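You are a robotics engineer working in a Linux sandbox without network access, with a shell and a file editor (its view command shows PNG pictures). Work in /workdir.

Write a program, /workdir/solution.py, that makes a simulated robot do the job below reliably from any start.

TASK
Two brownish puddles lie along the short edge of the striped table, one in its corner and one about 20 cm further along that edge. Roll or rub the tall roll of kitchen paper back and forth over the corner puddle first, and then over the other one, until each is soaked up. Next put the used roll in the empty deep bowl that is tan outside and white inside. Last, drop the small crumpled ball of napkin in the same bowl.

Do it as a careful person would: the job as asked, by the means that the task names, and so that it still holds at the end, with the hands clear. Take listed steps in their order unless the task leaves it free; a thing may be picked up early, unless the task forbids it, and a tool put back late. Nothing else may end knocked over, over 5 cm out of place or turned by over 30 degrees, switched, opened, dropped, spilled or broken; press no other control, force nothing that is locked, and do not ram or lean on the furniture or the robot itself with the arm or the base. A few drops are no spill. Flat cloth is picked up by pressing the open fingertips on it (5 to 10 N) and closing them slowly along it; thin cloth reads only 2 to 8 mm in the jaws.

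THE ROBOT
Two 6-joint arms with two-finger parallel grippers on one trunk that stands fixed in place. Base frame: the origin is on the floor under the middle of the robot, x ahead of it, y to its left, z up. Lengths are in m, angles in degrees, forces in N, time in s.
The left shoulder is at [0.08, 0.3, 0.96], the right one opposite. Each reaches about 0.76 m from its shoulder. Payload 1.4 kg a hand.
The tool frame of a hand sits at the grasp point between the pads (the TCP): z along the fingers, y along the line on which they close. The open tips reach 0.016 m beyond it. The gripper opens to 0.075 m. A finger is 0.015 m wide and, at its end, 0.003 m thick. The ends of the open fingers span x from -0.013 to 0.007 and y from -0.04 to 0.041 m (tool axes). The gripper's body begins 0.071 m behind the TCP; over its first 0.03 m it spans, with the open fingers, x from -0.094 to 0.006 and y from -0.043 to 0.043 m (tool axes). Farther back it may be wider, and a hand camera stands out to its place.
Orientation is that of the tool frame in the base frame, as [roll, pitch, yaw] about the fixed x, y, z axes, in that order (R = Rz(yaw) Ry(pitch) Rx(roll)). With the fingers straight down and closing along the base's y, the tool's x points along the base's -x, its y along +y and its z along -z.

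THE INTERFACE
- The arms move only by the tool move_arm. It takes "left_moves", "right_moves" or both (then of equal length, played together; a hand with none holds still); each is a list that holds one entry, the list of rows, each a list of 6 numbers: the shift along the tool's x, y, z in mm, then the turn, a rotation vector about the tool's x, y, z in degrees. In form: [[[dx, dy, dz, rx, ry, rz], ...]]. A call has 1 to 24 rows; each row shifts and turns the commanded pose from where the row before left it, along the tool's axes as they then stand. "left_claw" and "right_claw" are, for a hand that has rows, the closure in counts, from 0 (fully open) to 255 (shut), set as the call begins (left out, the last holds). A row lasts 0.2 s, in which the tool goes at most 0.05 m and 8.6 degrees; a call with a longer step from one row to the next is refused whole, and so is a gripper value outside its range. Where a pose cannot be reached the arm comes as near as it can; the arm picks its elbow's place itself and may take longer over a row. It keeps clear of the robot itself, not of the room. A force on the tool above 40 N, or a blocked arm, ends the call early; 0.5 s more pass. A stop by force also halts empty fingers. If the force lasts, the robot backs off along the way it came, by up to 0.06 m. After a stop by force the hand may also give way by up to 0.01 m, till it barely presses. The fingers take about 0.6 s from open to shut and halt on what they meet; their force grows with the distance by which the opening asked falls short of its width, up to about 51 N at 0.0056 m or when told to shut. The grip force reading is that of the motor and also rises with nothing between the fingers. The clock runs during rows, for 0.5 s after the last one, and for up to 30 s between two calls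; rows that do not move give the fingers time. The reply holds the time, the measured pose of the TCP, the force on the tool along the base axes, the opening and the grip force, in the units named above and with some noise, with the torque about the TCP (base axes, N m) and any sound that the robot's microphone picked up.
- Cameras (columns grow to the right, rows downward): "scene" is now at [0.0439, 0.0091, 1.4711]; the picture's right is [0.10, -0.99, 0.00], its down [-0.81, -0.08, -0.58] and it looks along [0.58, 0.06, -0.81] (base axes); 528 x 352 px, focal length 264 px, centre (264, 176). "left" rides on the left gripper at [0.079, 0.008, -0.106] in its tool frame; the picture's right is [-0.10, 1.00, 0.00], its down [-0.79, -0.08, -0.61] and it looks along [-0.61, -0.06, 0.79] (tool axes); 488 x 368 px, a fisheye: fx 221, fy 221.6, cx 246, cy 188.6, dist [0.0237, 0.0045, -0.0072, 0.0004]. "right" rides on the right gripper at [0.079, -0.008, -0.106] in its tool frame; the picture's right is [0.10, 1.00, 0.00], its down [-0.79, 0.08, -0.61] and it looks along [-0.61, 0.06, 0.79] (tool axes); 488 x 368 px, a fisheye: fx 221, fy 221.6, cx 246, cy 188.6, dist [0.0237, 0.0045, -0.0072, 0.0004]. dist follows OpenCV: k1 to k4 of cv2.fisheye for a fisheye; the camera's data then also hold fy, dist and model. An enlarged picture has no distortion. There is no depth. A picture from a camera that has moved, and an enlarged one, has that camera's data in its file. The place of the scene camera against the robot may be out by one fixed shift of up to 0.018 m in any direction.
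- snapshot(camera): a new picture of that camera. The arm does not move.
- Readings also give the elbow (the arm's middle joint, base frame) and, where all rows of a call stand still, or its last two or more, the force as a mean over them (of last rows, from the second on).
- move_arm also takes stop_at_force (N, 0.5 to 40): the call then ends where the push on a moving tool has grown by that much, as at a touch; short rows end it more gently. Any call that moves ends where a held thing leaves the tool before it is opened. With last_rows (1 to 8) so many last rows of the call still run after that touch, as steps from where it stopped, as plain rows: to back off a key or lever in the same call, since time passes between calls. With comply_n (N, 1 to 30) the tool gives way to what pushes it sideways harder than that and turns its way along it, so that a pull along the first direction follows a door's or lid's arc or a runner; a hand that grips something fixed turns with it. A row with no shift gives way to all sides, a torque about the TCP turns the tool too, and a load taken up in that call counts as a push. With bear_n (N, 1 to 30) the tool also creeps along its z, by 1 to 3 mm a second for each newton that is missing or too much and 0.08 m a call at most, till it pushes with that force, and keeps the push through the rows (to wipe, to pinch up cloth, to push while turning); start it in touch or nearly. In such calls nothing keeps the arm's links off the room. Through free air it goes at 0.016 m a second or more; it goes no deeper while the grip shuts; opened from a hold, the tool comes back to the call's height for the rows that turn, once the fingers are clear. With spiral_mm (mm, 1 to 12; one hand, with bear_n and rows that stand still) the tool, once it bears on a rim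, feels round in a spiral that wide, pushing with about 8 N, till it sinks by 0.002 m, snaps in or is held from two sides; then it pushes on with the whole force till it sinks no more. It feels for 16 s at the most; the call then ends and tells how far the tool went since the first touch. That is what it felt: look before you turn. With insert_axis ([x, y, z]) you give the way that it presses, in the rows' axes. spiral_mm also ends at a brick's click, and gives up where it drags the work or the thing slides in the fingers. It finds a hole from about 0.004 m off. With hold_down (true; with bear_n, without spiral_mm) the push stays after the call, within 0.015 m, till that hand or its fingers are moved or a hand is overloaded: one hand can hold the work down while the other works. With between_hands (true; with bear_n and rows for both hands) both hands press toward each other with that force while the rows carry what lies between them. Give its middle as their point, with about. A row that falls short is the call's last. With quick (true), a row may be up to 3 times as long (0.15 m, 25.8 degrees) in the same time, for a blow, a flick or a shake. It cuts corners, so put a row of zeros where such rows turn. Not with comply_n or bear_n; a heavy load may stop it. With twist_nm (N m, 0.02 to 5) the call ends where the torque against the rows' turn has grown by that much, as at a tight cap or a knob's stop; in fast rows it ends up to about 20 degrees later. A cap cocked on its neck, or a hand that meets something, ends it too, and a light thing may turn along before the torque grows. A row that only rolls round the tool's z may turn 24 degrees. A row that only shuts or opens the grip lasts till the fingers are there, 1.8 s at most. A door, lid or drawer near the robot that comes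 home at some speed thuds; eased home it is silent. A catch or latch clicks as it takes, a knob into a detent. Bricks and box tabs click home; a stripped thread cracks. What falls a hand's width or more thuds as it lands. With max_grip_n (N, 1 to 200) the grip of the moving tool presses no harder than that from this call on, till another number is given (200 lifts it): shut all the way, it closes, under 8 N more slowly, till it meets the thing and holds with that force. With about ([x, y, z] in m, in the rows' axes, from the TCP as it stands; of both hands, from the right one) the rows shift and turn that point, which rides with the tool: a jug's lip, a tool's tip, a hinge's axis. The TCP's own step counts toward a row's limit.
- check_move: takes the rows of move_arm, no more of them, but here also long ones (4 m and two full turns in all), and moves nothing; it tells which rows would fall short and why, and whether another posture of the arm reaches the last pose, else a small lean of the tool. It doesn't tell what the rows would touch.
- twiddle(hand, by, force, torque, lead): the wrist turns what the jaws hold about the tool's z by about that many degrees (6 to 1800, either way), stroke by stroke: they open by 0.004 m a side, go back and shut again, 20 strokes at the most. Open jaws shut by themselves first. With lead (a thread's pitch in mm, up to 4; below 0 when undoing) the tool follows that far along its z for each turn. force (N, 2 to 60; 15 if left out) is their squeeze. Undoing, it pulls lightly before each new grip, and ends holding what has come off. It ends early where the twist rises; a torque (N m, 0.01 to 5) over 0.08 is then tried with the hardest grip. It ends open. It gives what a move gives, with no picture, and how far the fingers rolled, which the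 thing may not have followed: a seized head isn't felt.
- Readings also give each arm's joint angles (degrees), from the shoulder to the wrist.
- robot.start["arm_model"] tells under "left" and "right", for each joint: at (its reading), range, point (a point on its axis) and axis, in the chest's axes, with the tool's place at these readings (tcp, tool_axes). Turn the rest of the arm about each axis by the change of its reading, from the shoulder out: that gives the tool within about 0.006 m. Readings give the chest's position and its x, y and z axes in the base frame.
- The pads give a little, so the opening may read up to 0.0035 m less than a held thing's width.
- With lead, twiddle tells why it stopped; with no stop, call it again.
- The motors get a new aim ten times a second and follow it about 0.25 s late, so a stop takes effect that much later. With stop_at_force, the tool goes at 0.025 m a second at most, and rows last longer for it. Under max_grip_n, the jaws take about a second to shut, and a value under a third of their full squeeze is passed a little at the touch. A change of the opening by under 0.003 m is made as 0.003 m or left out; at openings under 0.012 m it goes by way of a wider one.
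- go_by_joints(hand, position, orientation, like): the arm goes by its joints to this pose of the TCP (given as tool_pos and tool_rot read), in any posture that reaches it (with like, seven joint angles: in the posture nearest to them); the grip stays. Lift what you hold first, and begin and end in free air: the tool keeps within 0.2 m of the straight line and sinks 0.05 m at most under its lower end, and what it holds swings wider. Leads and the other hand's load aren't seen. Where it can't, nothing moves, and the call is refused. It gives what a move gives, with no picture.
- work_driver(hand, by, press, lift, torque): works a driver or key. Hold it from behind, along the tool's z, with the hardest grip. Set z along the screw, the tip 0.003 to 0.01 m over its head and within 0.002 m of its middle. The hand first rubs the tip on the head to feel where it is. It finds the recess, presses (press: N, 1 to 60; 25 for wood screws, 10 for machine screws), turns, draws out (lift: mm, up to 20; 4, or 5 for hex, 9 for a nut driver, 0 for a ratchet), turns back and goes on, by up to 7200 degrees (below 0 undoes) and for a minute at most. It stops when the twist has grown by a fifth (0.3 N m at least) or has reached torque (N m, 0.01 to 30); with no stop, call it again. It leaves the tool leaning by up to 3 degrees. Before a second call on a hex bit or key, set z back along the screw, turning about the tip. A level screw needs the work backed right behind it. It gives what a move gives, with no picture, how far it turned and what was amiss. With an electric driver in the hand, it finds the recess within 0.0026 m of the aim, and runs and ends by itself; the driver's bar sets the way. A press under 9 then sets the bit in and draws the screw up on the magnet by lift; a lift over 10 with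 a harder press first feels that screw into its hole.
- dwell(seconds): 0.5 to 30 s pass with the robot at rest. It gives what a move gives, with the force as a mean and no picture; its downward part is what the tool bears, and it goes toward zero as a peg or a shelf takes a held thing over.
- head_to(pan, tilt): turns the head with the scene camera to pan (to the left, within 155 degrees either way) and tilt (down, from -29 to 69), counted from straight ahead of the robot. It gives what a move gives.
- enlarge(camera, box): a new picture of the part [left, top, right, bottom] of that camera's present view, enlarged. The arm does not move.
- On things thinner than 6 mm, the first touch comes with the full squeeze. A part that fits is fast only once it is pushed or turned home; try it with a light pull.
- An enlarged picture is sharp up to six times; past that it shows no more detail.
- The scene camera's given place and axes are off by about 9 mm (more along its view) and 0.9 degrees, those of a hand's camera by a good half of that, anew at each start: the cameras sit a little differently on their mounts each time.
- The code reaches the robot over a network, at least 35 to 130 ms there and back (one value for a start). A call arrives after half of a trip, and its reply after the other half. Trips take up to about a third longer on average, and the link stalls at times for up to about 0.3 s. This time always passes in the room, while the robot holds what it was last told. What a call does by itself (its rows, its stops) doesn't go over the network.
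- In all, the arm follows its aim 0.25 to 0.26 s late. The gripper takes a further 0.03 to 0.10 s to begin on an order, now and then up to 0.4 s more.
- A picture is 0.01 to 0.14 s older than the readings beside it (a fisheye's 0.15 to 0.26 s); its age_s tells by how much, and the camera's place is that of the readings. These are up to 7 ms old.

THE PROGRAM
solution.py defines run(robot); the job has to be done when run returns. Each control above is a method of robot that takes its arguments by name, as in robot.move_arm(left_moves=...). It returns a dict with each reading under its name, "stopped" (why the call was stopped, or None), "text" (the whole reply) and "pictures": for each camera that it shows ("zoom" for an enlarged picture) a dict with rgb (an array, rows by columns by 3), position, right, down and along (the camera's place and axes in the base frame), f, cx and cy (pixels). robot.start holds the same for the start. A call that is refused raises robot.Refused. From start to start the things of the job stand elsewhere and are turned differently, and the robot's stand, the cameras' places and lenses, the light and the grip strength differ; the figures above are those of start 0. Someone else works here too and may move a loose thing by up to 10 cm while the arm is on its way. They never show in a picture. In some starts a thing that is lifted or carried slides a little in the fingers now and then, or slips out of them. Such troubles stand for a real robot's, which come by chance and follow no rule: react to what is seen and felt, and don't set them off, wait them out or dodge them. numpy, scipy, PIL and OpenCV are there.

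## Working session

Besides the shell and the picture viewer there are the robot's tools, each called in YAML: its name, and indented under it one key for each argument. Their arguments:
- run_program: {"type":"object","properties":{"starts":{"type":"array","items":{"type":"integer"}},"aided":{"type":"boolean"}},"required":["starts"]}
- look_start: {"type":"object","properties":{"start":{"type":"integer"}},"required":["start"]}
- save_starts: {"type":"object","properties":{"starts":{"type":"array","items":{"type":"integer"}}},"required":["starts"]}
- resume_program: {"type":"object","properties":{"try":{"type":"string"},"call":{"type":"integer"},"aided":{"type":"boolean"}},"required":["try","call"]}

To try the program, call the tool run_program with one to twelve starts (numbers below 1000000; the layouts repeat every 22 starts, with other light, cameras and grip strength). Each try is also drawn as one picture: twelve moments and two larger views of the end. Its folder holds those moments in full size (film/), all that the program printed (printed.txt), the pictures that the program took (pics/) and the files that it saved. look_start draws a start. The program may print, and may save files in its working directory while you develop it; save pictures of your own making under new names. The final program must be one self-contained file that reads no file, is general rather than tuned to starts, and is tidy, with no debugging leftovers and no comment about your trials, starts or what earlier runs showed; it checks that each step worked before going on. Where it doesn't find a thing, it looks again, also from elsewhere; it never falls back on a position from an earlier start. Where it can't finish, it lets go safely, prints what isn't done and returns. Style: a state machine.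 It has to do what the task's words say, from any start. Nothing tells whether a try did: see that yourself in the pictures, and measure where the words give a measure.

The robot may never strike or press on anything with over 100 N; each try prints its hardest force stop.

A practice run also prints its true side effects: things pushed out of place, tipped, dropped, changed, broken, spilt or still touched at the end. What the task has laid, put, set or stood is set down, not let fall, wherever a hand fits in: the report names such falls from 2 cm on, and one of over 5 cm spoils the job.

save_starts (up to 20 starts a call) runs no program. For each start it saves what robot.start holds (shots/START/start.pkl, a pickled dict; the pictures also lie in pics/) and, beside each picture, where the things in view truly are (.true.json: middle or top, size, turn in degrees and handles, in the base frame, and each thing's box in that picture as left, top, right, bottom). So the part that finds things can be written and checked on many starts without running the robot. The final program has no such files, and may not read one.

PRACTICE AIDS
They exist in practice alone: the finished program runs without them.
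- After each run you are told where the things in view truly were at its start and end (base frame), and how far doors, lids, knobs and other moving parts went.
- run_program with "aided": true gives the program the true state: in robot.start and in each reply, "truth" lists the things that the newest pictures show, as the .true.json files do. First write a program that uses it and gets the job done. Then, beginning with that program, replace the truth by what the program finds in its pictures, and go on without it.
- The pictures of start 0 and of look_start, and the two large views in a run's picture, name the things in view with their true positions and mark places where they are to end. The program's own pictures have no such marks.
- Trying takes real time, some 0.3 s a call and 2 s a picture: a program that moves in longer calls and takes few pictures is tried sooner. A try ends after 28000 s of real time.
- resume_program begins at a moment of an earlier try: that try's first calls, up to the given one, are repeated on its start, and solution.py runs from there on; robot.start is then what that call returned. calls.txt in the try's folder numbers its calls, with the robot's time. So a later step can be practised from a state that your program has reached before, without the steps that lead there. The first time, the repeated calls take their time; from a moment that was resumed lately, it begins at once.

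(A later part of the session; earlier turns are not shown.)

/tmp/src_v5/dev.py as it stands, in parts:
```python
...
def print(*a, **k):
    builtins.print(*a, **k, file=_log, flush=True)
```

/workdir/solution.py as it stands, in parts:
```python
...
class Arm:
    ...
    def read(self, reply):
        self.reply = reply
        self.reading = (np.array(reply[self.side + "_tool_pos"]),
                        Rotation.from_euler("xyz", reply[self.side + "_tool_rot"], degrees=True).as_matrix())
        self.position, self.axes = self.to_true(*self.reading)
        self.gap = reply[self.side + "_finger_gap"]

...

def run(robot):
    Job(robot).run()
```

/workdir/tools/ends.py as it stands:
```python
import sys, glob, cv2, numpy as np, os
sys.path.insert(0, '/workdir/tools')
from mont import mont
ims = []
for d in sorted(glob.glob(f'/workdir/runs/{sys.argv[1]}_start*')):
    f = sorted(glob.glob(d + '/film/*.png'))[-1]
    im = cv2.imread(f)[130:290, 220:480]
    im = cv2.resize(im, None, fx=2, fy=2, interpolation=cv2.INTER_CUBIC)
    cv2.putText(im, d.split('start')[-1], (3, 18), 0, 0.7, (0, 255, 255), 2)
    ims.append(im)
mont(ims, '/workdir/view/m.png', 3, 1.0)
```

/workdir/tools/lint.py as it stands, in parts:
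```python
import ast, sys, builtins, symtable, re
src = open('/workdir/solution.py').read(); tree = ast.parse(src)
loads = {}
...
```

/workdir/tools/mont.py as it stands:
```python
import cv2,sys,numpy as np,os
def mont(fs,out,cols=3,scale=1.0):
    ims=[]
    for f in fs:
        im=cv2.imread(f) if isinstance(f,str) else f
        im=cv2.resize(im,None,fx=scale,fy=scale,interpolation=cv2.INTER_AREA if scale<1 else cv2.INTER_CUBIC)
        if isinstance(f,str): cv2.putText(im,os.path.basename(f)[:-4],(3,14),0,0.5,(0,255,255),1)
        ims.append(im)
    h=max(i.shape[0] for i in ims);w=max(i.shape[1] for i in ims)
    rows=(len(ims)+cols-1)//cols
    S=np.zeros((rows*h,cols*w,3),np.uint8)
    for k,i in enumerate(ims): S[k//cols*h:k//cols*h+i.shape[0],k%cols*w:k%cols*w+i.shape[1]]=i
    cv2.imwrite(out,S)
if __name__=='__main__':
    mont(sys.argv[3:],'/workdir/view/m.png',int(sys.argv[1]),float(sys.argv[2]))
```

View /workdir/view/m.png

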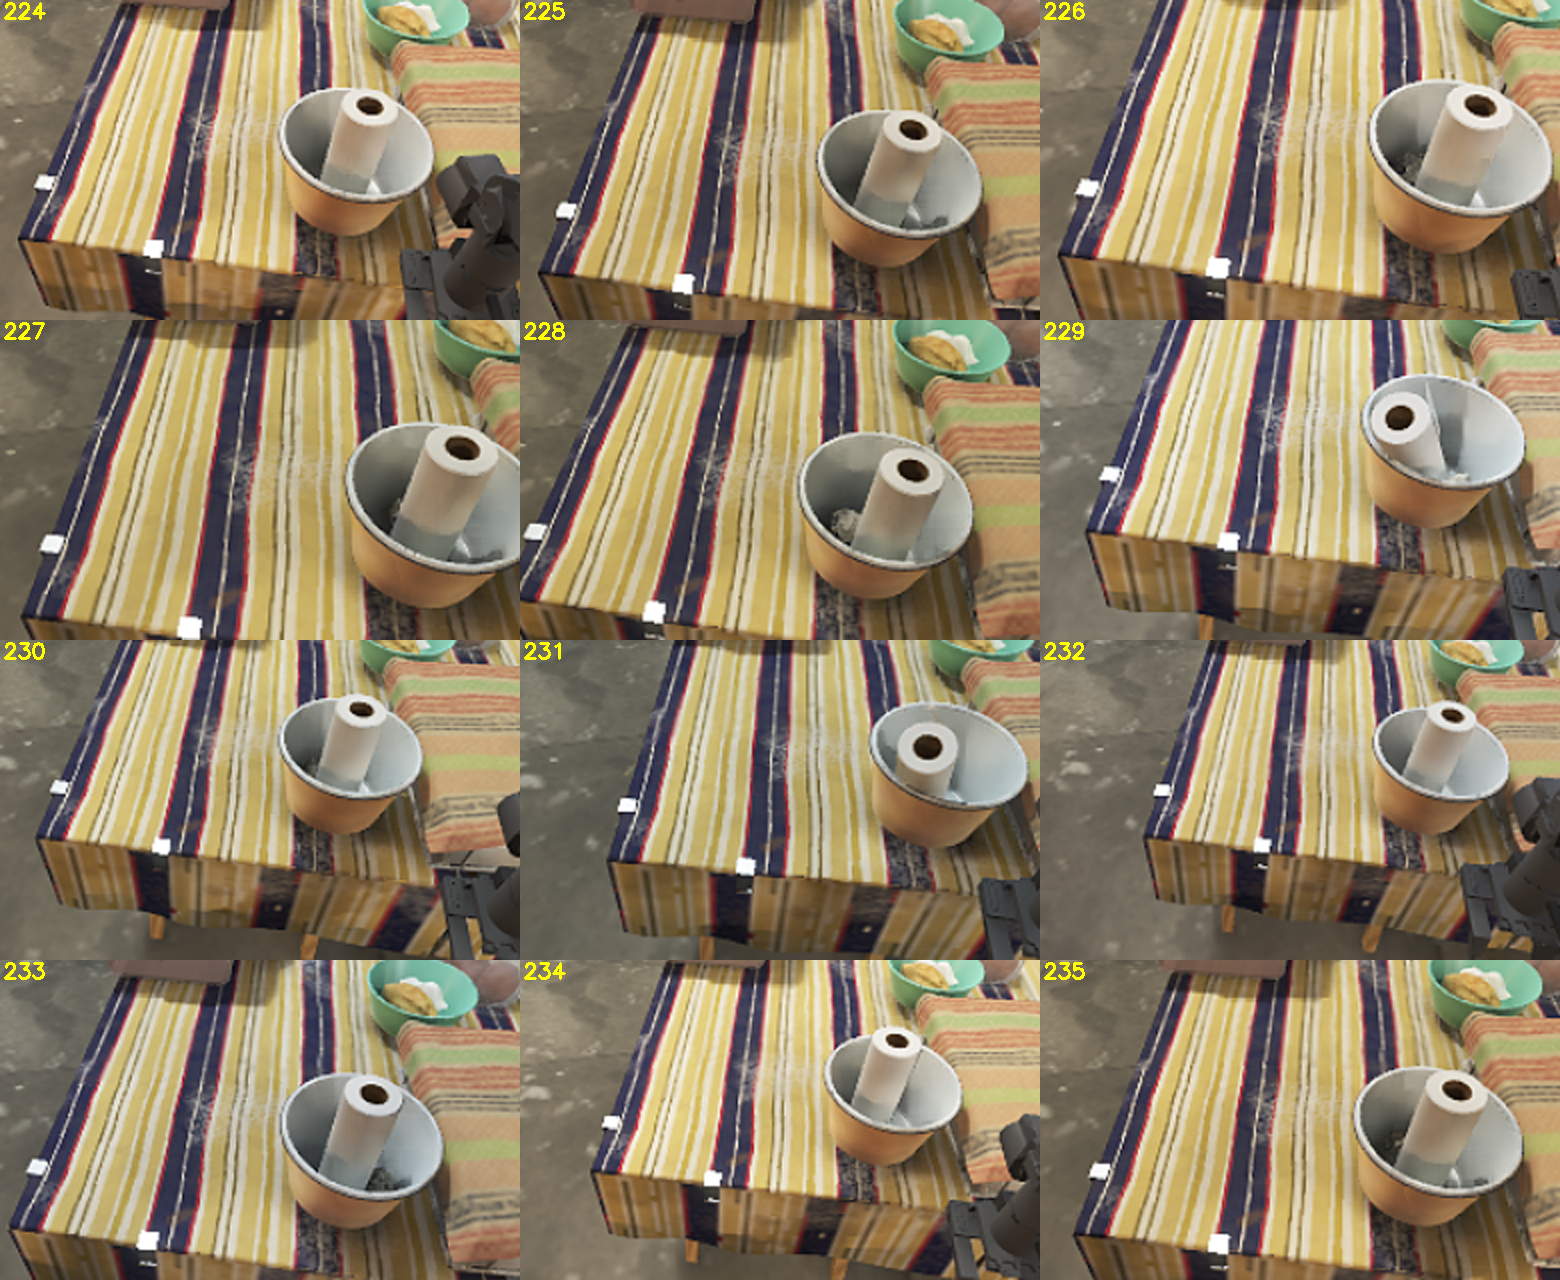

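```bash
cd /workdir && for s in 232 234; do tail -12 runs/043_start$s/calls.txt; ls runs/043_start$s/pics | grep png | tail -9 | tr '\n' ' '; echo; done; grep -n -B6 -A6 go_by_joints runs/043_start225/calls.txt; python3 tools/mont.py 4 0.8 $(ls runs/043_start232/pics/*.png | tail -8) $(ls runs/043_start234/pics/*.png | tail -8)
```

```text
270 318.7 s move_arm
271 320.3 s move_arm
272 325.8 s move_arm
273 327.2 s move_arm
274 327.3 s enlarge
275 327.4 s enlarge
276 327.7 s enlarge
277 332.0 s move_arm
278 332.8 s move_arm
279 332.9 s snapshot
280 334.7 s move_arm
281 338.6 s move_arm
277_zoom.png 278_zoom.png 281_left.png 282_zoom.png 305_zoom.png 311_zoom.png 312_zoom.png 313_zoom.png 316_left.png 
228 266.9 s move_arm
229 268.5 s move_arm
230 273.9 s move_arm
231 275.2 s move_arm
232 275.2 s enlarge
233 275.3 s enlarge
234 275.5 s enlarge
235 279.7 s move_arm
236 280.5 s move_arm
237 280.5 s snapshot
238 282.3 s move_arm
239 286.1 s move_arm
236_zoom.png 237_zoom.png 241_left.png 242_zoom.png 260_zoom.png 266_zoom.png 267_zoom.png 268_zoom.png 271_left.png 
106-106 127.4 s move_arm
107-107 129.2 s move_arm
108-108 129.3 s enlarge
109-109 131.6 s move_arm
110-110 131.7 s enlarge
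111-111 133.5 s move_arm
112:112 134.3 s go_by_joints
113-113 136.1 s move_arm
114-114 137.9 s move_arm
115-115 140.6 s move_arm
116-116 140.6 s enlarge
117-117 141.0 s enlarge
118-118 142.0 s enlarge
```

View /workdir/view/m.png

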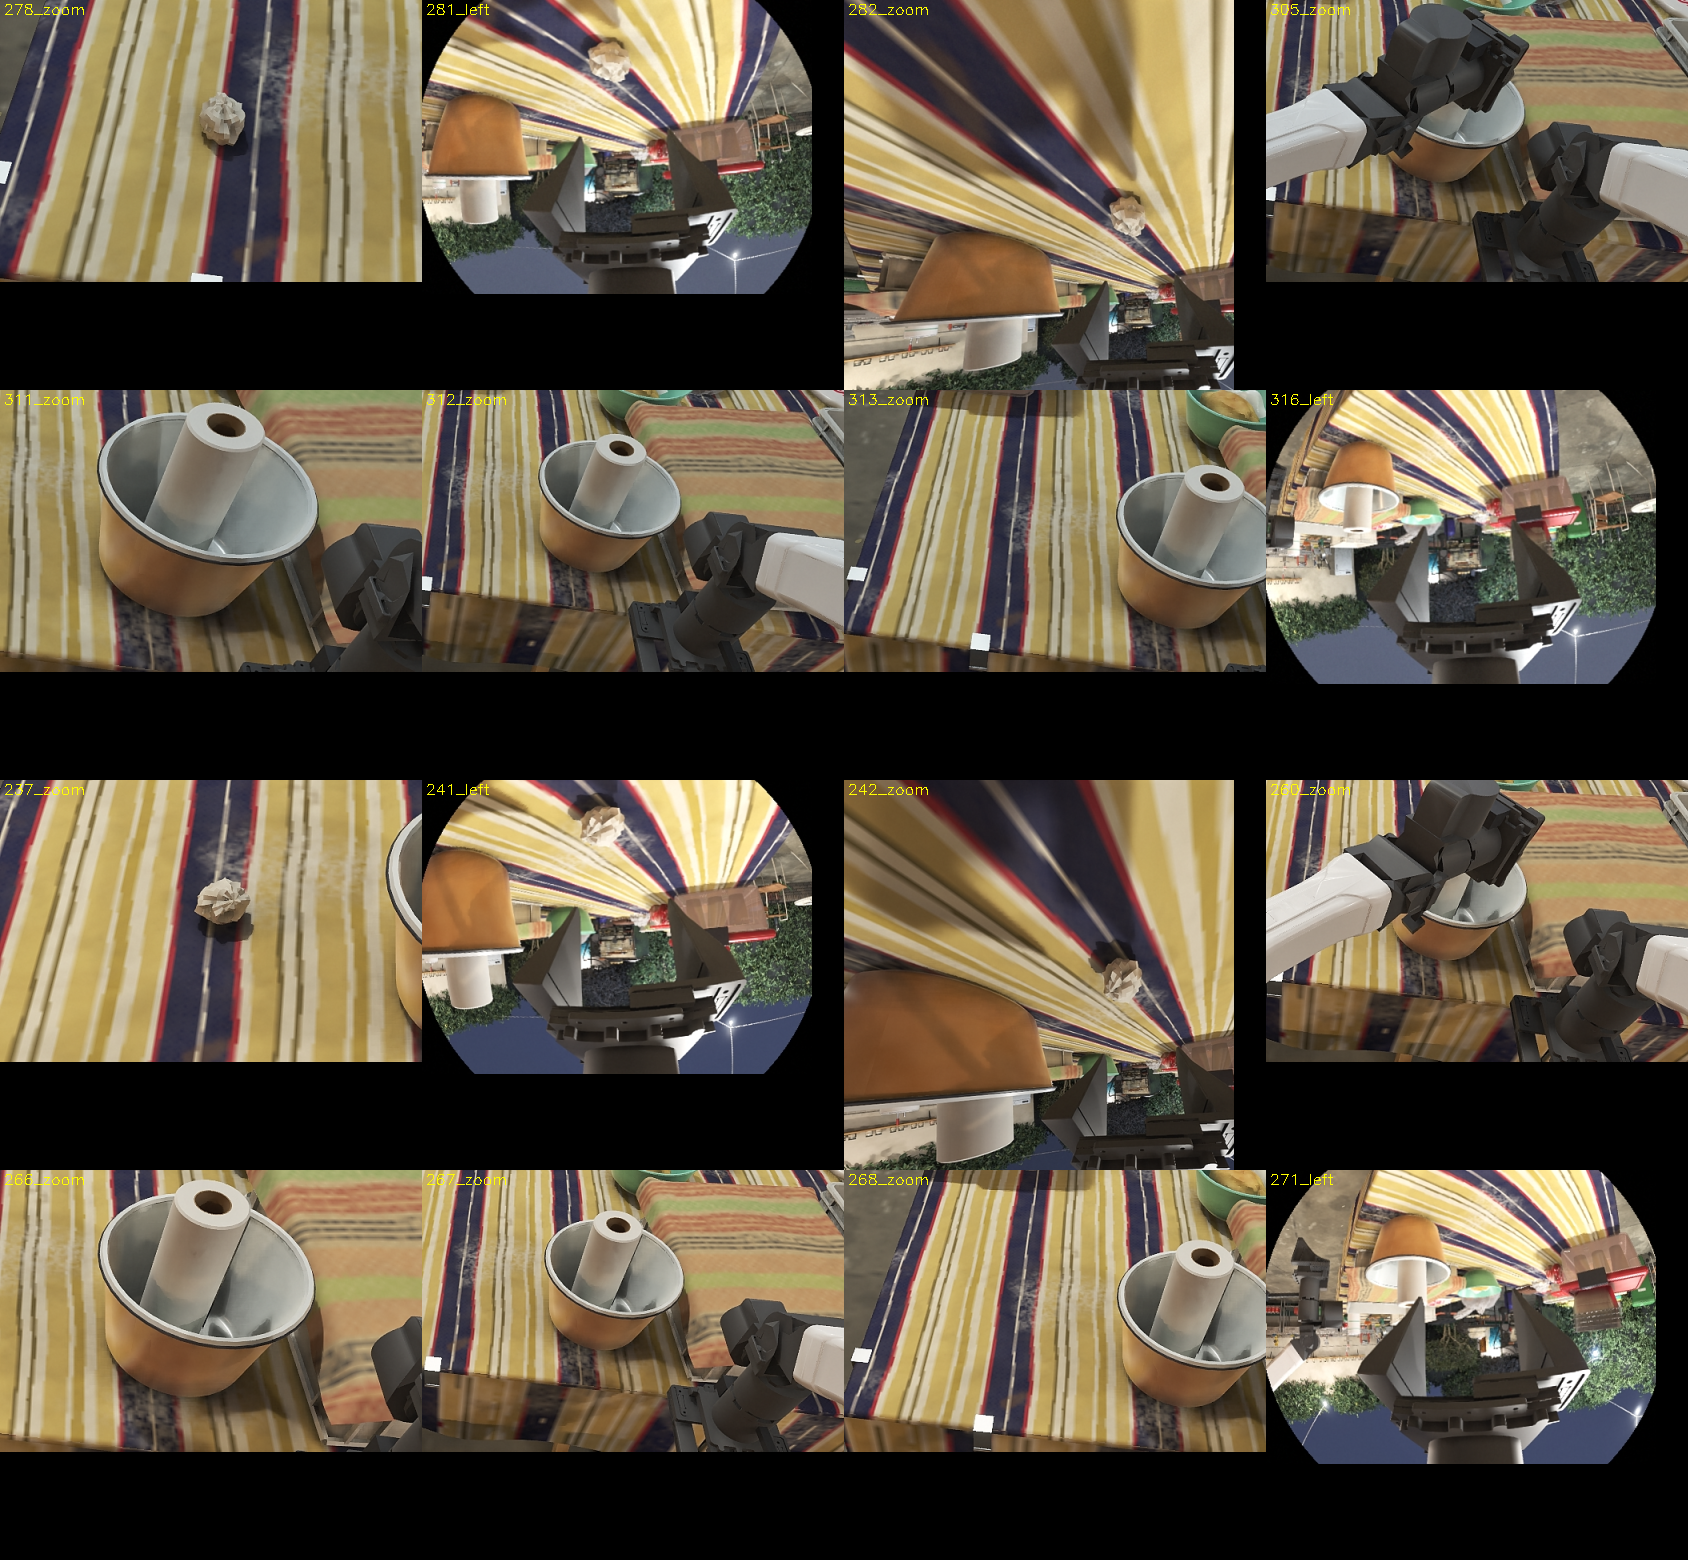

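View /workdir/runs/043_start225/film.png

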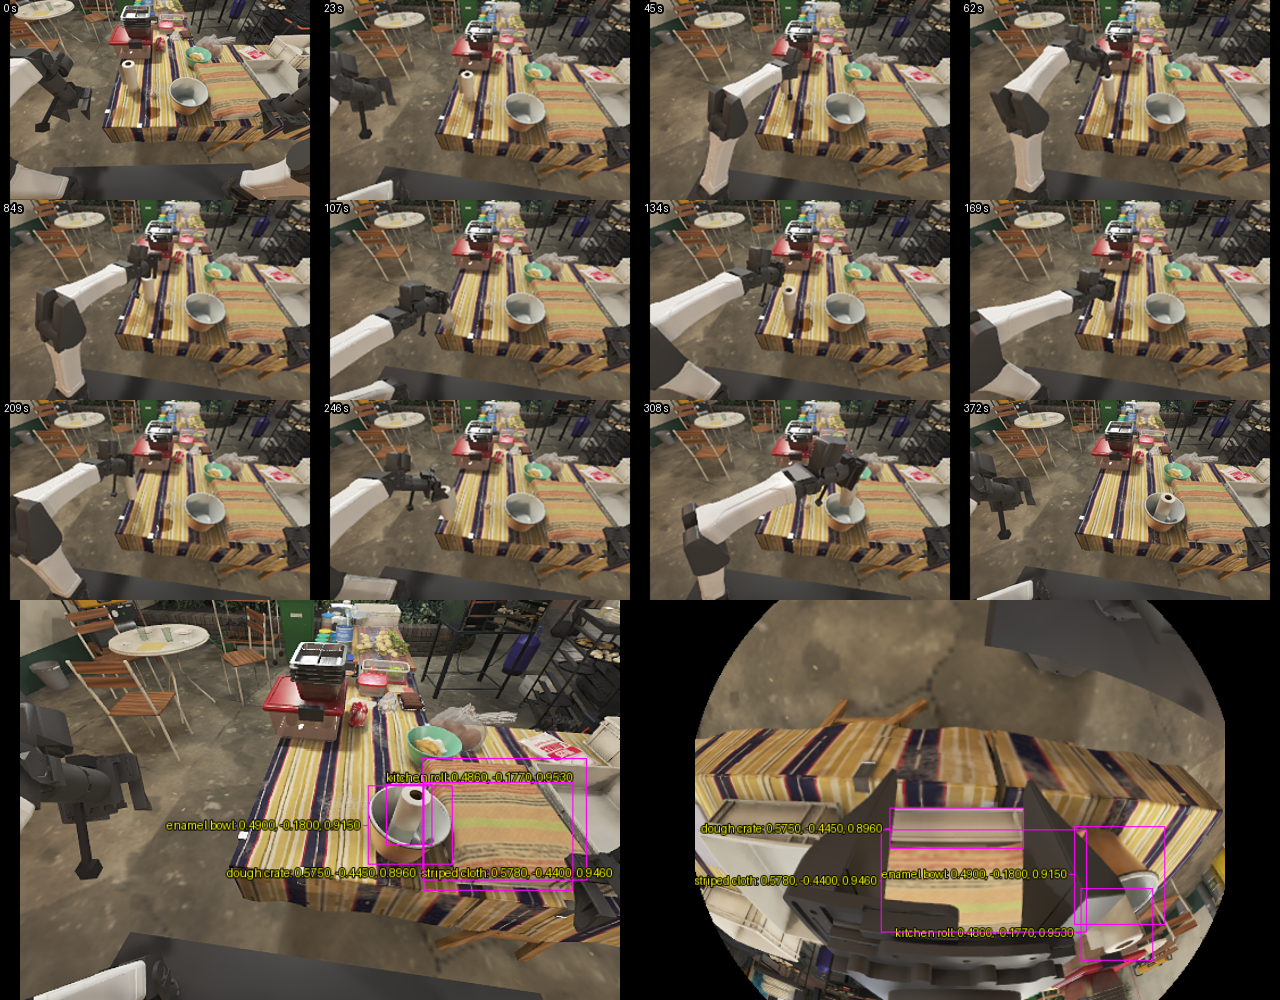

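```bash
cd /workdir && cat > /tmp/peek_bowl.py <<'EOF'
def run(robot):
    for hand, spots in (('right', ([0.45, -0.38, 1.12], [0.56, -0.38, 1.12])),):
        for p in spots:
            try:
                robot.go_by_joints(hand=hand, position=p, orientation=[180, 0, -160])
            except robot.Refused as e:
                print('refused', e); continue
            r = robot.snapshot(camera=hand)
            print(p, [(t['name'], t['centre']) for t in r.get('truth', []) if t['name'] in ('crumpled napkin', 'enamel bowl')])
EOF
python3 - <<'EOF'
s=open('/tmp/peek_bowl.py').read()
s=s.replace("def run(robot):\n","def run(robot):\n    robot.move_arm(right_moves=[[[0, 0, -40, 0, 0, 0]] * 6])\n")
open('/workdir/solution.py','w').write(s)
EOF
cat solution.py
```

```text
def run(robot):
    robot.move_arm(right_moves=[[[0, 0, -40, 0, 0, 0]] * 6])
    for hand, spots in (('right', ([0.45, -0.38, 1.12], [0.56, -0.38, 1.12])),):
        for p in spots:
            try:
                robot.go_by_joints(hand=hand, position=p, orientation=[180, 0, -160])
            except robot.Refused as e:
                print('refused', e); continue
            r = robot.snapshot(camera=hand)
            print(p, [(t['name'], t['centre']) for t in r.get('truth', []) if t['name'] in ('crumpled napkin', 'enamel bowl')])
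```

resume_program:
  try: "043_start232"
  call: 281
  aided: true

```text
start 232: the program ran to its end; ended at 340 s after 3 calls; force stops 0; side effects: none; picture: runs/044_start232/film.png
truly, at the start (base frame, m): kitchen roll middle [0.727, 0.164, 0.949], turned -162.0 degrees; enamel bowl middle [0.59, -0.23, 0.915], turned -90.0 degrees; crumpled napkin middle [0.752, -0.033, 0.87], turned 48.0 degrees; dough crate middle [0.675, -0.495, 0.896], turned -86.0 degrees; dough crate lid middle [0.675, -0.495, 0.945], turned -86.0 degrees; striped cloth middle [0.678, -0.49, 0.946], its own corners [[0.447, -0.337, 0.933], [0.483, -0.67, 0.925], [0.893, -0.639, 0.928], [0.864, -0.323, 0.908]], 92% lying open
truly, at the end (base frame, m): kitchen roll middle [0.586, -0.223, 0.953], turned 20.0 degrees; enamel bowl middle [0.59, -0.23, 0.915], turned -90.0 degrees; crumpled napkin middle [0.55, -0.269, 0.875], turned -15.0 degrees; striped cloth middle [0.678, -0.49, 0.946], its own corners [[0.447, -0.337, 0.933], [0.483, -0.67, 0.925], [0.893, -0.639, 0.928], [0.864, -0.323, 0.908]], 92% lying open; dough crate middle [0.675, -0.495, 0.896], turned -86.0 degrees
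truly, parts that move: red storage box latch turns from 0 (shut) to 80 (open) degrees: -0 at the start, -0 to -0 on the way, -0 at the end; red storage box lid turns from 0 (shut) to 110 (open) degrees: -0 at the start, -0 to -0 on the way, -0 at the end
refused it found no way there; nothing moved
refused it found no way there; nothing moved
```

resume_program:
  try: "043_start234"
  call: 239
  aided: true

```text
start 234: the program ran to its end; ended at 288 s after 3 calls; force stops 0; side effects: none; picture: runs/045_start234/film.png
truly, at the start (base frame, m): kitchen roll middle [0.68, 0.052, 0.949], turned -60.0 degrees; enamel bowl middle [0.59, -0.18, 0.915], turned -90.0 degrees; crumpled napkin middle [0.761, 0.044, 0.87], turned -89.0 degrees; dough crate middle [0.675, -0.445, 0.896], turned -86.0 degrees; dough crate lid middle [0.675, -0.445, 0.945], turned -86.0 degrees; striped cloth middle [0.678, -0.44, 0.946], its own corners [[0.447, -0.287, 0.933], [0.483, -0.62, 0.925], [0.893, -0.589, 0.928], [0.864, -0.273, 0.908]], 92% lying open
truly, at the end (base frame, m): kitchen roll middle [0.594, -0.168, 0.953], turned 2.0 degrees; enamel bowl middle [0.59, -0.18, 0.915], turned -90.0 degrees; crumpled napkin middle [0.537, -0.198, 0.873], turned -86.0 degrees; striped cloth middle [0.678, -0.44, 0.946], its own corners [[0.447, -0.287, 0.933], [0.483, -0.62, 0.925], [0.893, -0.589, 0.928], [0.864, -0.273, 0.908]], 92% lying open; dough crate middle [0.675, -0.445, 0.896], turned -86.0 degrees
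truly, parts that move: red storage box latch turns from 0 (shut) to 80 (open) degrees: -0 at the start, -0 to -0 on the way, -0 at the end; red storage box lid turns from 0 (shut) to 110 (open) degrees: -0 at the start, -0 to -0 on the way, -0 at the end
refused it found no way there; nothing moved
refused it found no way there; nothing moved
```

```bash
cd /workdir && cp /tmp/final_v2.py solution.py && ls runs/044*/pics runs/045*/pics && python3 tools/mont.py 2 1.3 runs/044*/pics/*right.png runs/045*/pics/*right.png
```

```text
ls: cannot access 'runs/044*/pics': No such file or directory
ls: cannot access 'runs/045*/pics': No such file or directory
```

```bash
cd /workdir && cmp solution.py /tmp/final_v2.py && echo same && head -5 solution.py
```

```text
same
"""Soaks up two puddles with a roll of kitchen paper, then puts the roll and a crumpled napkin in a bowl.

The left arm does the work, led by the state machine in Job. It takes the roll by its upper end and rubs its foot
over each puddle till the scene camera shows the place dry. A napkin that lies out of the fingers' reach is drawn
nearer with the roll before that is set down in the bowl. Lengths are in metres and angles in degrees.
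```

run_program:
  starts: [236,237,238,239,240,241,242,243,244,245,246,247]

```text
start 236: the program ran to its end; ended at 226 s after 200 calls; force stops 0; side effects: none; picture: runs/046_start236/film.png
truly, at the start (base frame, m): kitchen roll middle [0.675, 0.088, 0.949], turned 101.0 degrees; enamel bowl middle [0.54, -0.18, 0.915], turned -90.0 degrees; crumpled napkin middle [0.586, 0.041, 0.87], turned 69.0 degrees; dough crate middle [0.625, -0.445, 0.896], turned -86.0 degrees; dough crate lid middle [0.625, -0.445, 0.945], turned -86.0 degrees; striped cloth middle [0.628, -0.44, 0.946], its own corners [[0.397, -0.287, 0.933], [0.433, -0.62, 0.925], [0.843, -0.589, 0.928], [0.814, -0.273, 0.908]], 92% lying open
truly, at the end (base frame, m): kitchen roll middle [0.539, -0.169, 0.953], turned 18.0 degrees; enamel bowl middle [0.54, -0.18, 0.915], turned -90.0 degrees; crumpled napkin middle [0.515, -0.219, 0.876], turned 51.0 degrees; dough crate middle [0.625, -0.445, 0.896], turned -86.0 degrees; dough crate lid middle [0.625, -0.445, 0.945], turned -86.0 degrees; striped cloth middle [0.628, -0.44, 0.946], its own corners [[0.397, -0.287, 0.933], [0.433, -0.62, 0.925], [0.843, -0.589, 0.928], [0.814, -0.273, 0.908]], 92% lying open
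truly, parts that move: red storage box latch turns from 0 (shut) to 80 (open) degrees: -0 at the start, -0 to -0 on the way, -0 at the end; red storage box lid turns from 0 (shut) to 110 (open) degrees: -0 at the start, -0 to -0 on the way, -0 at the end

start 237: the program ran to its end; ended at 277 s after 247 calls; force stops 0; side effects: none; picture: runs/046_start237/film.png
truly, at the start (base frame, m): kitchen roll middle [0.709, -0.011, 0.949], turned 28.0 degrees; enamel bowl middle [0.54, -0.23, 0.915], turned -90.0 degrees; crumpled napkin middle [0.692, -0.106, 0.87], turned -149.0 degrees; dough crate middle [0.625, -0.495, 0.896], turned -86.0 degrees; dough crate lid middle [0.625, -0.495, 0.945], turned -86.0 degrees; striped cloth middle [0.628, -0.49, 0.946], its own corners [[0.397, -0.337, 0.933], [0.433, -0.67, 0.925], [0.843, -0.639, 0.928], [0.814, -0.323, 0.908]], 92% lying open
truly, at the end (base frame, m): kitchen roll middle [0.52, -0.229, 0.953], turned 38.0 degrees; enamel bowl middle [0.54, -0.23, 0.915], turned -90.0 degrees; crumpled napkin middle [0.579, -0.205, 0.874], turned -154.0 degrees; dough crate middle [0.625, -0.495, 0.896], turned -86.0 degrees; dough crate lid middle [0.625, -0.495, 0.945], turned -86.0 degrees; striped cloth middle [0.628, -0.49, 0.946], its own corners [[0.397, -0.337, 0.933], [0.433, -0.67, 0.925], [0.843, -0.639, 0.928], [0.814, -0.323, 0.908]], 92% lying open
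truly, parts that move: red storage box latch turns from 0 (shut) to 80 (open) degrees: -0 at the start, -0 to -0 on the way, -0 at the end; red storage box lid turns from 0 (shut) to 110 (open) degrees: -0 at the start, -0 to -0 on the way, -0 at the end

start 238: the program ran to its end; ended at 278 s after 246 calls; force stops 0; side effects: none; picture: runs/046_start238/film.png
truly, at the start (base frame, m): kitchen roll middle [0.707, -0.007, 0.949], turned 112.0 degrees; enamel bowl middle [0.54, -0.23, 0.915], turned -90.0 degrees; crumpled napkin middle [0.685, -0.12, 0.87], turned -133.0 degrees; dough crate middle [0.625, -0.495, 0.896], turned -86.0 degrees; dough crate lid middle [0.625, -0.495, 0.945], turned -86.0 degrees; striped cloth middle [0.628, -0.49, 0.946], its own corners [[0.397, -0.337, 0.933], [0.433, -0.67, 0.925], [0.843, -0.639, 0.928], [0.814, -0.323, 0.908]], 92% lying open
truly, at the end (base frame, m): kitchen roll middle [0.506, -0.238, 0.953], turned -2.0 degrees; enamel bowl middle [0.54, -0.23, 0.915], turned -90.0 degrees; crumpled napkin middle [0.556, -0.202, 0.871], turned 154.0 degrees; dough crate middle [0.625, -0.495, 0.896], turned -86.0 degrees; dough crate lid middle [0.625, -0.495, 0.945], turned -86.0 degrees; striped cloth middle [0.628, -0.49, 0.946], its own corners [[0.397, -0.337, 0.933], [0.433, -0.67, 0.925], [0.843, -0.639, 0.928], [0.814, -0.323, 0.908]], 92% lying open
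truly, parts that move: red storage box latch turns from 0 (shut) to 80 (open) degrees: -0 at the start, -0 to -0 on the way, -0 at the end; red storage box lid turns from 0 (shut) to 110 (open) degrees: -0 at the start, -0 to -0 on the way, -0 at the end

start 239: the program ran to its end; ended at 313 s after 273 calls; force stops 0; side effects: none; picture: runs/046_start239/film.png
truly, at the start (base frame, m): kitchen roll middle [0.797, 0.124, 0.949], turned 96.0 degrees; enamel bowl middle [0.59, -0.13, 0.915], turned -90.0 degrees; crumpled napkin middle [0.681, 0.05, 0.87], turned 42.0 degrees; dough crate middle [0.675, -0.395, 0.896], turned -86.0 degrees; dough crate lid middle [0.675, -0.395, 0.945], turned -86.0 degrees; striped cloth middle [0.678, -0.39, 0.946], its own corners [[0.447, -0.237, 0.933], [0.483, -0.57, 0.925], [0.893, -0.539, 0.928], [0.864, -0.223, 0.908]], 92% lying open
truly, at the end (base frame, m): kitchen roll middle [0.576, -0.138, 0.953], turned 30.0 degrees; enamel bowl middle [0.59, -0.13, 0.915], turned -90.0 degrees; crumpled napkin middle [0.639, -0.125, 0.875], turned 14.0 degrees; dough crate middle [0.675, -0.395, 0.896], turned -86.0 degrees; dough crate lid middle [0.675, -0.395, 0.945], turned -86.0 degrees; striped cloth middle [0.678, -0.39, 0.946], its own corners [[0.447, -0.237, 0.933], [0.483, -0.57, 0.925], [0.893, -0.539, 0.928], [0.864, -0.223, 0.908]], 92% lying open
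truly, parts that move: red storage box latch turns from 0 (shut) to 80 (open) degrees: -0 at the start, -0 to -0 on the way, -0 at the end; red storage box lid turns from 0 (shut) to 110 (open) degrees: -0 at the start, -0 to -0 on the way, -0 at the end

start 240: the program ran to its end; ended at 343 s after 305 calls; force stops 0; side effects: none; picture: runs/046_start240/film.png
truly, at the start (base frame, m): kitchen roll middle [0.648, 0.204, 0.949], turned -54.0 degrees; enamel bowl middle [0.54, -0.13, 0.915], turned -90.0 degrees; crumpled napkin middle [0.667, 0.086, 0.87], turned -169.0 degrees; dough crate middle [0.625, -0.395, 0.896], turned -86.0 degrees; dough crate lid middle [0.625, -0.395, 0.945], turned -86.0 degrees; striped cloth middle [0.628, -0.39, 0.946], its own corners [[0.397, -0.237, 0.933], [0.433, -0.57, 0.925], [0.843, -0.539, 0.928], [0.814, -0.223, 0.907]], 92% lying open
truly, at the end (base frame, m): kitchen roll middle [0.519, -0.139, 0.953], turned -13.0 degrees; enamel bowl middle [0.54, -0.13, 0.915], turned -90.0 degrees; crumpled napkin middle [0.58, -0.099, 0.872], turned -161.0 degrees; dough crate middle [0.625, -0.395, 0.896], turned -86.0 degrees; dough crate lid middle [0.625, -0.395, 0.945], turned -86.0 degrees; striped cloth middle [0.628, -0.39, 0.946], its own corners [[0.397, -0.237, 0.933], [0.433, -0.57, 0.925], [0.843, -0.539, 0.928], [0.814, -0.223, 0.907]], 92% lying open
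truly, parts that move: red storage box latch turns from 0 (shut) to 80 (open) degrees: -0 at the start, -0 to -0 on the way, -0 at the end

start 241: the program ran to its end; ended at 325 s after 272 calls; force stops 0; side effects: none; picture: runs/046_start241/film.png
truly, at the start (base frame, m): kitchen roll middle [0.728, -0.027, 0.949], turned -171.0 degrees; enamel bowl middle [0.59, -0.18, 0.915], turned -90.0 degrees; crumpled napkin middle [0.637, -0.01, 0.87], turned 86.0 degrees; dough crate middle [0.675, -0.445, 0.896], turned -86.0 degrees; dough crate lid middle [0.675, -0.445, 0.945], turned -86.0 degrees; striped cloth middle [0.678, -0.44, 0.946], its own corners [[0.447, -0.287, 0.933], [0.483, -0.62, 0.925], [0.893, -0.589, 0.928], [0.864, -0.273, 0.908]], 92% lying open
truly, at the end (base frame, m): kitchen roll middle [0.584, -0.182, 0.953], turned 28.0 degrees; enamel bowl middle [0.59, -0.18, 0.915], turned -90.0 degrees; crumpled napkin middle [0.61, -0.132, 0.878], turned 54.0 degrees; dough crate middle [0.675, -0.445, 0.896], turned -86.0 degrees; dough crate lid middle [0.675, -0.445, 0.945], turned -86.0 degrees; striped cloth middle [0.678, -0.44, 0.946], its own corners [[0.447, -0.287, 0.933], [0.483, -0.62, 0.925], [0.893, -0.589, 0.928], [0.864, -0.273, 0.908]], 92% lying open
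truly, parts that move: red storage box latch turns from 0 (shut) to 80 (open) degrees: -0 at the start, -0 to -0 on the way, -0 at the end

start 242: the program ran to its end; ended at 243 s after 213 calls; force stops 0; side effects: none; picture: runs/046_start242/film.png
truly, at the start (base frame, m): kitchen roll middle [0.679, 0.254, 0.949], turned 12.0 degrees; enamel bowl middle [0.54, -0.13, 0.915], turned -90.0 degrees; crumpled napkin middle [0.723, 0.008, 0.87], turned -10.0 degrees; dough crate middle [0.625, -0.395, 0.896], turned -86.0 degrees; dough crate lid middle [0.625, -0.395, 0.945], turned -86.0 degrees; striped cloth middle [0.628, -0.39, 0.946], its own corners [[0.397, -0.237, 0.933], [0.433, -0.57, 0.925], [0.843, -0.539, 0.928], [0.814, -0.223, 0.908]], 92% lying open
truly, at the end (base frame, m): kitchen roll middle [0.539, -0.124, 0.953], turned 24.0 degrees; enamel bowl middle [0.54, -0.13, 0.915], turned -90.0 degrees; crumpled napkin middle [0.559, -0.171, 0.875], turned 12.0 degrees; dough crate middle [0.625, -0.395, 0.896], turned -86.0 degrees; dough crate lid middle [0.625, -0.395, 0.945], turned -86.0 degrees; striped cloth middle [0.628, -0.39, 0.946], its own corners [[0.397, -0.237, 0.933], [0.433, -0.57, 0.925], [0.843, -0.539, 0.928], [0.814, -0.223, 0.908]], 92% lying open
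truly, parts that move: red storage box latch turns from 0 (shut) to 80 (open) degrees: -0 at the start, -0 to -0 on the way, -0 at the end; red storage box lid turns from 0 (shut) to 110 (open) degrees: -0 at the start, -0 to -0 on the way, -0 at the end

start 243: the program ran to its end; ended at 354 s after 323 calls; force stops 0; side effects: none; picture: runs/046_start243/film.png
truly, at the start (base frame, m): kitchen roll middle [0.709, 0.099, 0.949], turned -30.0 degrees; enamel bowl middle [0.54, -0.13, 0.915], turned -90.0 degrees; crumpled napkin middle [0.691, -0.03, 0.87], turned -158.0 degrees; dough crate middle [0.625, -0.395, 0.896], turned -86.0 degrees; dough crate lid middle [0.625, -0.395, 0.945], turned -86.0 degrees; striped cloth middle [0.628, -0.39, 0.946], its own corners [[0.397, -0.237, 0.933], [0.433, -0.57, 0.925], [0.843, -0.539, 0.928], [0.814, -0.223, 0.908]], 92% lying open
truly, at the end (base frame, m): kitchen roll middle [0.537, -0.126, 0.953], turned 28.0 degrees; enamel bowl middle [0.54, -0.13, 0.915], turned -90.0 degrees; crumpled napkin middle [0.587, -0.105, 0.872], turned 78.0 degrees; dough crate middle [0.625, -0.395, 0.896], turned -86.0 degrees; dough crate lid middle [0.625, -0.395, 0.945], turned -86.0 degrees; striped cloth middle [0.628, -0.39, 0.946], its own corners [[0.397, -0.237, 0.933], [0.433, -0.57, 0.925], [0.843, -0.539, 0.928], [0.814, -0.223, 0.908]], 92% lying open
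truly, parts that move: red storage box latch turns from 0 (shut) to 80 (open) degrees: -0 at the start, -0 to -0 on the way, -0 at the end; red storage box lid turns from 0 (shut) to 110 (open) degrees: -0 at the start, -0 to -0 on the way, -0 at the end

start 244: the program ran to its end; ended at 191 s after 153 calls; force stops 0; side effects: none; picture: runs/046_start244/film.png
truly, at the start (base frame, m): kitchen roll middle [0.733, 0.137, 0.949], turned 65.0 degrees; enamel bowl middle [0.54, -0.18, 0.915], turned -90.0 degrees; crumpled napkin middle [0.639, 0.122, 0.87], turned -43.0 degrees; dough crate middle [0.625, -0.445, 0.896], turned -86.0 degrees; dough crate lid middle [0.625, -0.445, 0.945], turned -86.0 degrees; striped cloth middle [0.628, -0.44, 0.946], its own corners [[0.397, -0.287, 0.933], [0.433, -0.62, 0.925], [0.843, -0.589, 0.928], [0.814, -0.273, 0.908]], 92% lying open
truly, at the end (base frame, m): kitchen roll middle [0.533, -0.172, 0.953], turned 28.0 degrees; enamel bowl middle [0.54, -0.18, 0.915], turned -90.0 degrees; crumpled napkin middle [0.556, -0.22, 0.872], turned 25.0 degrees; dough crate middle [0.625, -0.445, 0.896], turned -86.0 degrees; dough crate lid middle [0.625, -0.445, 0.945], turned -86.0 degrees; striped cloth middle [0.628, -0.44, 0.946], its own corners [[0.397, -0.287, 0.933], [0.433, -0.62, 0.925], [0.843, -0.589, 0.928], [0.814, -0.273, 0.908]], 92% lying open
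truly, parts that move: red storage box latch turns from 0 (shut) to 80 (open) degrees: -0 at the start, -0 to -0 on the way, -0 at the end; red storage box lid turns from 0 (shut) to 110 (open) degrees: -0 at the start, -0 to -0 on the way, -0 at the end

start 245: the program ran to its end; ended at 274 s after 226 calls; force stops 0; side effects: none; picture: runs/046_start245/film.png
truly, at the start (base frame, m): kitchen roll middle [0.604, 0.133, 0.949], turned 99.0 degrees; enamel bowl middle [0.54, -0.18, 0.915], turned -90.0 degrees; crumpled napkin middle [0.641, -0.016, 0.87], turned 104.0 degrees; dough crate middle [0.625, -0.445, 0.896], turned -86.0 degrees; dough crate lid middle [0.625, -0.445, 0.945], turned -86.0 degrees; striped cloth middle [0.628, -0.44, 0.946], its own corners [[0.396, -0.291, 0.927], [0.432, -0.619, 0.927], [0.843, -0.589, 0.929], [0.815, -0.273, 0.908]], 92% lying open
truly, at the end (base frame, m): kitchen roll middle [0.519, -0.185, 0.953], turned 29.0 degrees; enamel bowl middle [0.54, -0.18, 0.915], turned -90.0 degrees; crumpled napkin middle [0.57, -0.143, 0.872], turned -86.0 degrees; dough crate middle [0.625, -0.445, 0.896], turned -86.0 degrees; dough crate lid middle [0.625, -0.445, 0.945], turned -86.0 degrees; striped cloth middle [0.628, -0.44, 0.946], its own corners [[0.396, -0.291, 0.927], [0.432, -0.619, 0.927], [0.843, -0.589, 0.929], [0.815, -0.273, 0.908]], 92% lying open
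truly, parts that move: red storage box latch turns from 0 (shut) to 80 (open) degrees: -0 at the start, -0 to -0 on the way, -0 at the end

start 246: the program ran to its end; ended at 186 s after 158 calls; force stops 0; side effects: none; picture: runs/046_start246/film.png
truly, at the start (base frame, m): kitchen roll middle [0.581, 0.142, 0.949], turned 99.0 degrees; enamel bowl middle [0.54, -0.13, 0.915], turned -90.0 degrees; crumpled napkin middle [0.626, 0.034, 0.87], turned 95.0 degrees; dough crate middle [0.625, -0.395, 0.896], turned -86.0 degrees; dough crate lid middle [0.625, -0.395, 0.945], turned -86.0 degrees; striped cloth middle [0.628, -0.39, 0.946], its own corners [[0.397, -0.237, 0.933], [0.433, -0.57, 0.925], [0.843, -0.539, 0.928], [0.814, -0.223, 0.908]], 92% lying open
truly, at the end (base frame, m): kitchen roll middle [0.527, -0.133, 0.953], turned 26.0 degrees; enamel bowl middle [0.54, -0.13, 0.915], turned -90.0 degrees; crumpled napkin middle [0.585, -0.105, 0.874], turned 90.0 degrees; dough crate middle [0.625, -0.395, 0.896], turned -86.0 degrees; dough crate lid middle [0.625, -0.395, 0.945], turned -86.0 degrees; striped cloth middle [0.628, -0.39, 0.946], its own corners [[0.397, -0.237, 0.933], [0.433, -0.57, 0.925], [0.843, -0.539, 0.928], [0.814, -0.223, 0.908]], 92% lying open
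truly, parts that move: red storage box latch turns from 0 (shut) to 80 (open) degrees: -0 at the start, -0 to -0 on the way, -0 at the end

start 247: the program ran to its end; ended at 290 s after 246 calls; force stops 0; side effects: none; picture: runs/046_start247/film.png
truly, at the start (base frame, m): kitchen roll middle [0.625, 0.139, 0.949], turned 132.0 degrees; enamel bowl middle [0.49, -0.18, 0.915], turned -90.0 degrees; crumpled napkin middle [0.563, 0.007, 0.87], turned 159.0 degrees; striped cloth middle [0.578, -0.44, 0.946], its own corners [[0.347, -0.287, 0.933], [0.383, -0.62, 0.925], [0.793, -0.589, 0.928], [0.764, -0.273, 0.908]], 92% lying open; dough crate middle [0.575, -0.445, 0.896], turned -86.0 degrees
truly, at the end (base frame, m): kitchen roll middle [0.484, -0.178, 0.953], turned 17.0 degrees; enamel bowl middle [0.49, -0.18, 0.915], turned -90.0 degrees; crumpled napkin middle [0.478, -0.232, 0.874], turned 130.0 degrees; striped cloth middle [0.578, -0.44, 0.946], its own corners [[0.347, -0.287, 0.933], [0.383, -0.62, 0.925], [0.793, -0.589, 0.928], [0.764, -0.273, 0.908]], 92% lying open; dough crate middle [0.575, -0.445, 0.896], turned -86.0 degrees
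truly, parts that move: red storage box latch turns from 0 (shut) to 80 (open) degrees: -0 at the start, -0 to -0 on the way, -0 at the end; red storage box lid turns from 0 (shut) to 110 (open) degrees: -0 at the start, -0 to -0 on the way, -0 at the end
```

```bash
cd /workdir && python3 tools/ends.py 046; for d in runs/046_*; do echo $d $(grep -c go_by_joints $d/calls.txt) $(wc -c < $d/printed.txt) $(grep go_by_joints $d/calls.txt | tr '\n' ' '); done
```

```text
runs/046_start236 0 0
runs/046_start237 0 0
runs/046_start238 0 0
runs/046_start239 0 0
runs/046_start240 1 0 221 245.4 s go_by_joints
runs/046_start241 0 0
runs/046_start242 0 0
runs/046_start243 0 0
runs/046_start244 0 0
runs/046_start245 0 0
runs/046_start246 0 0
runs/046_start247 0 0
```

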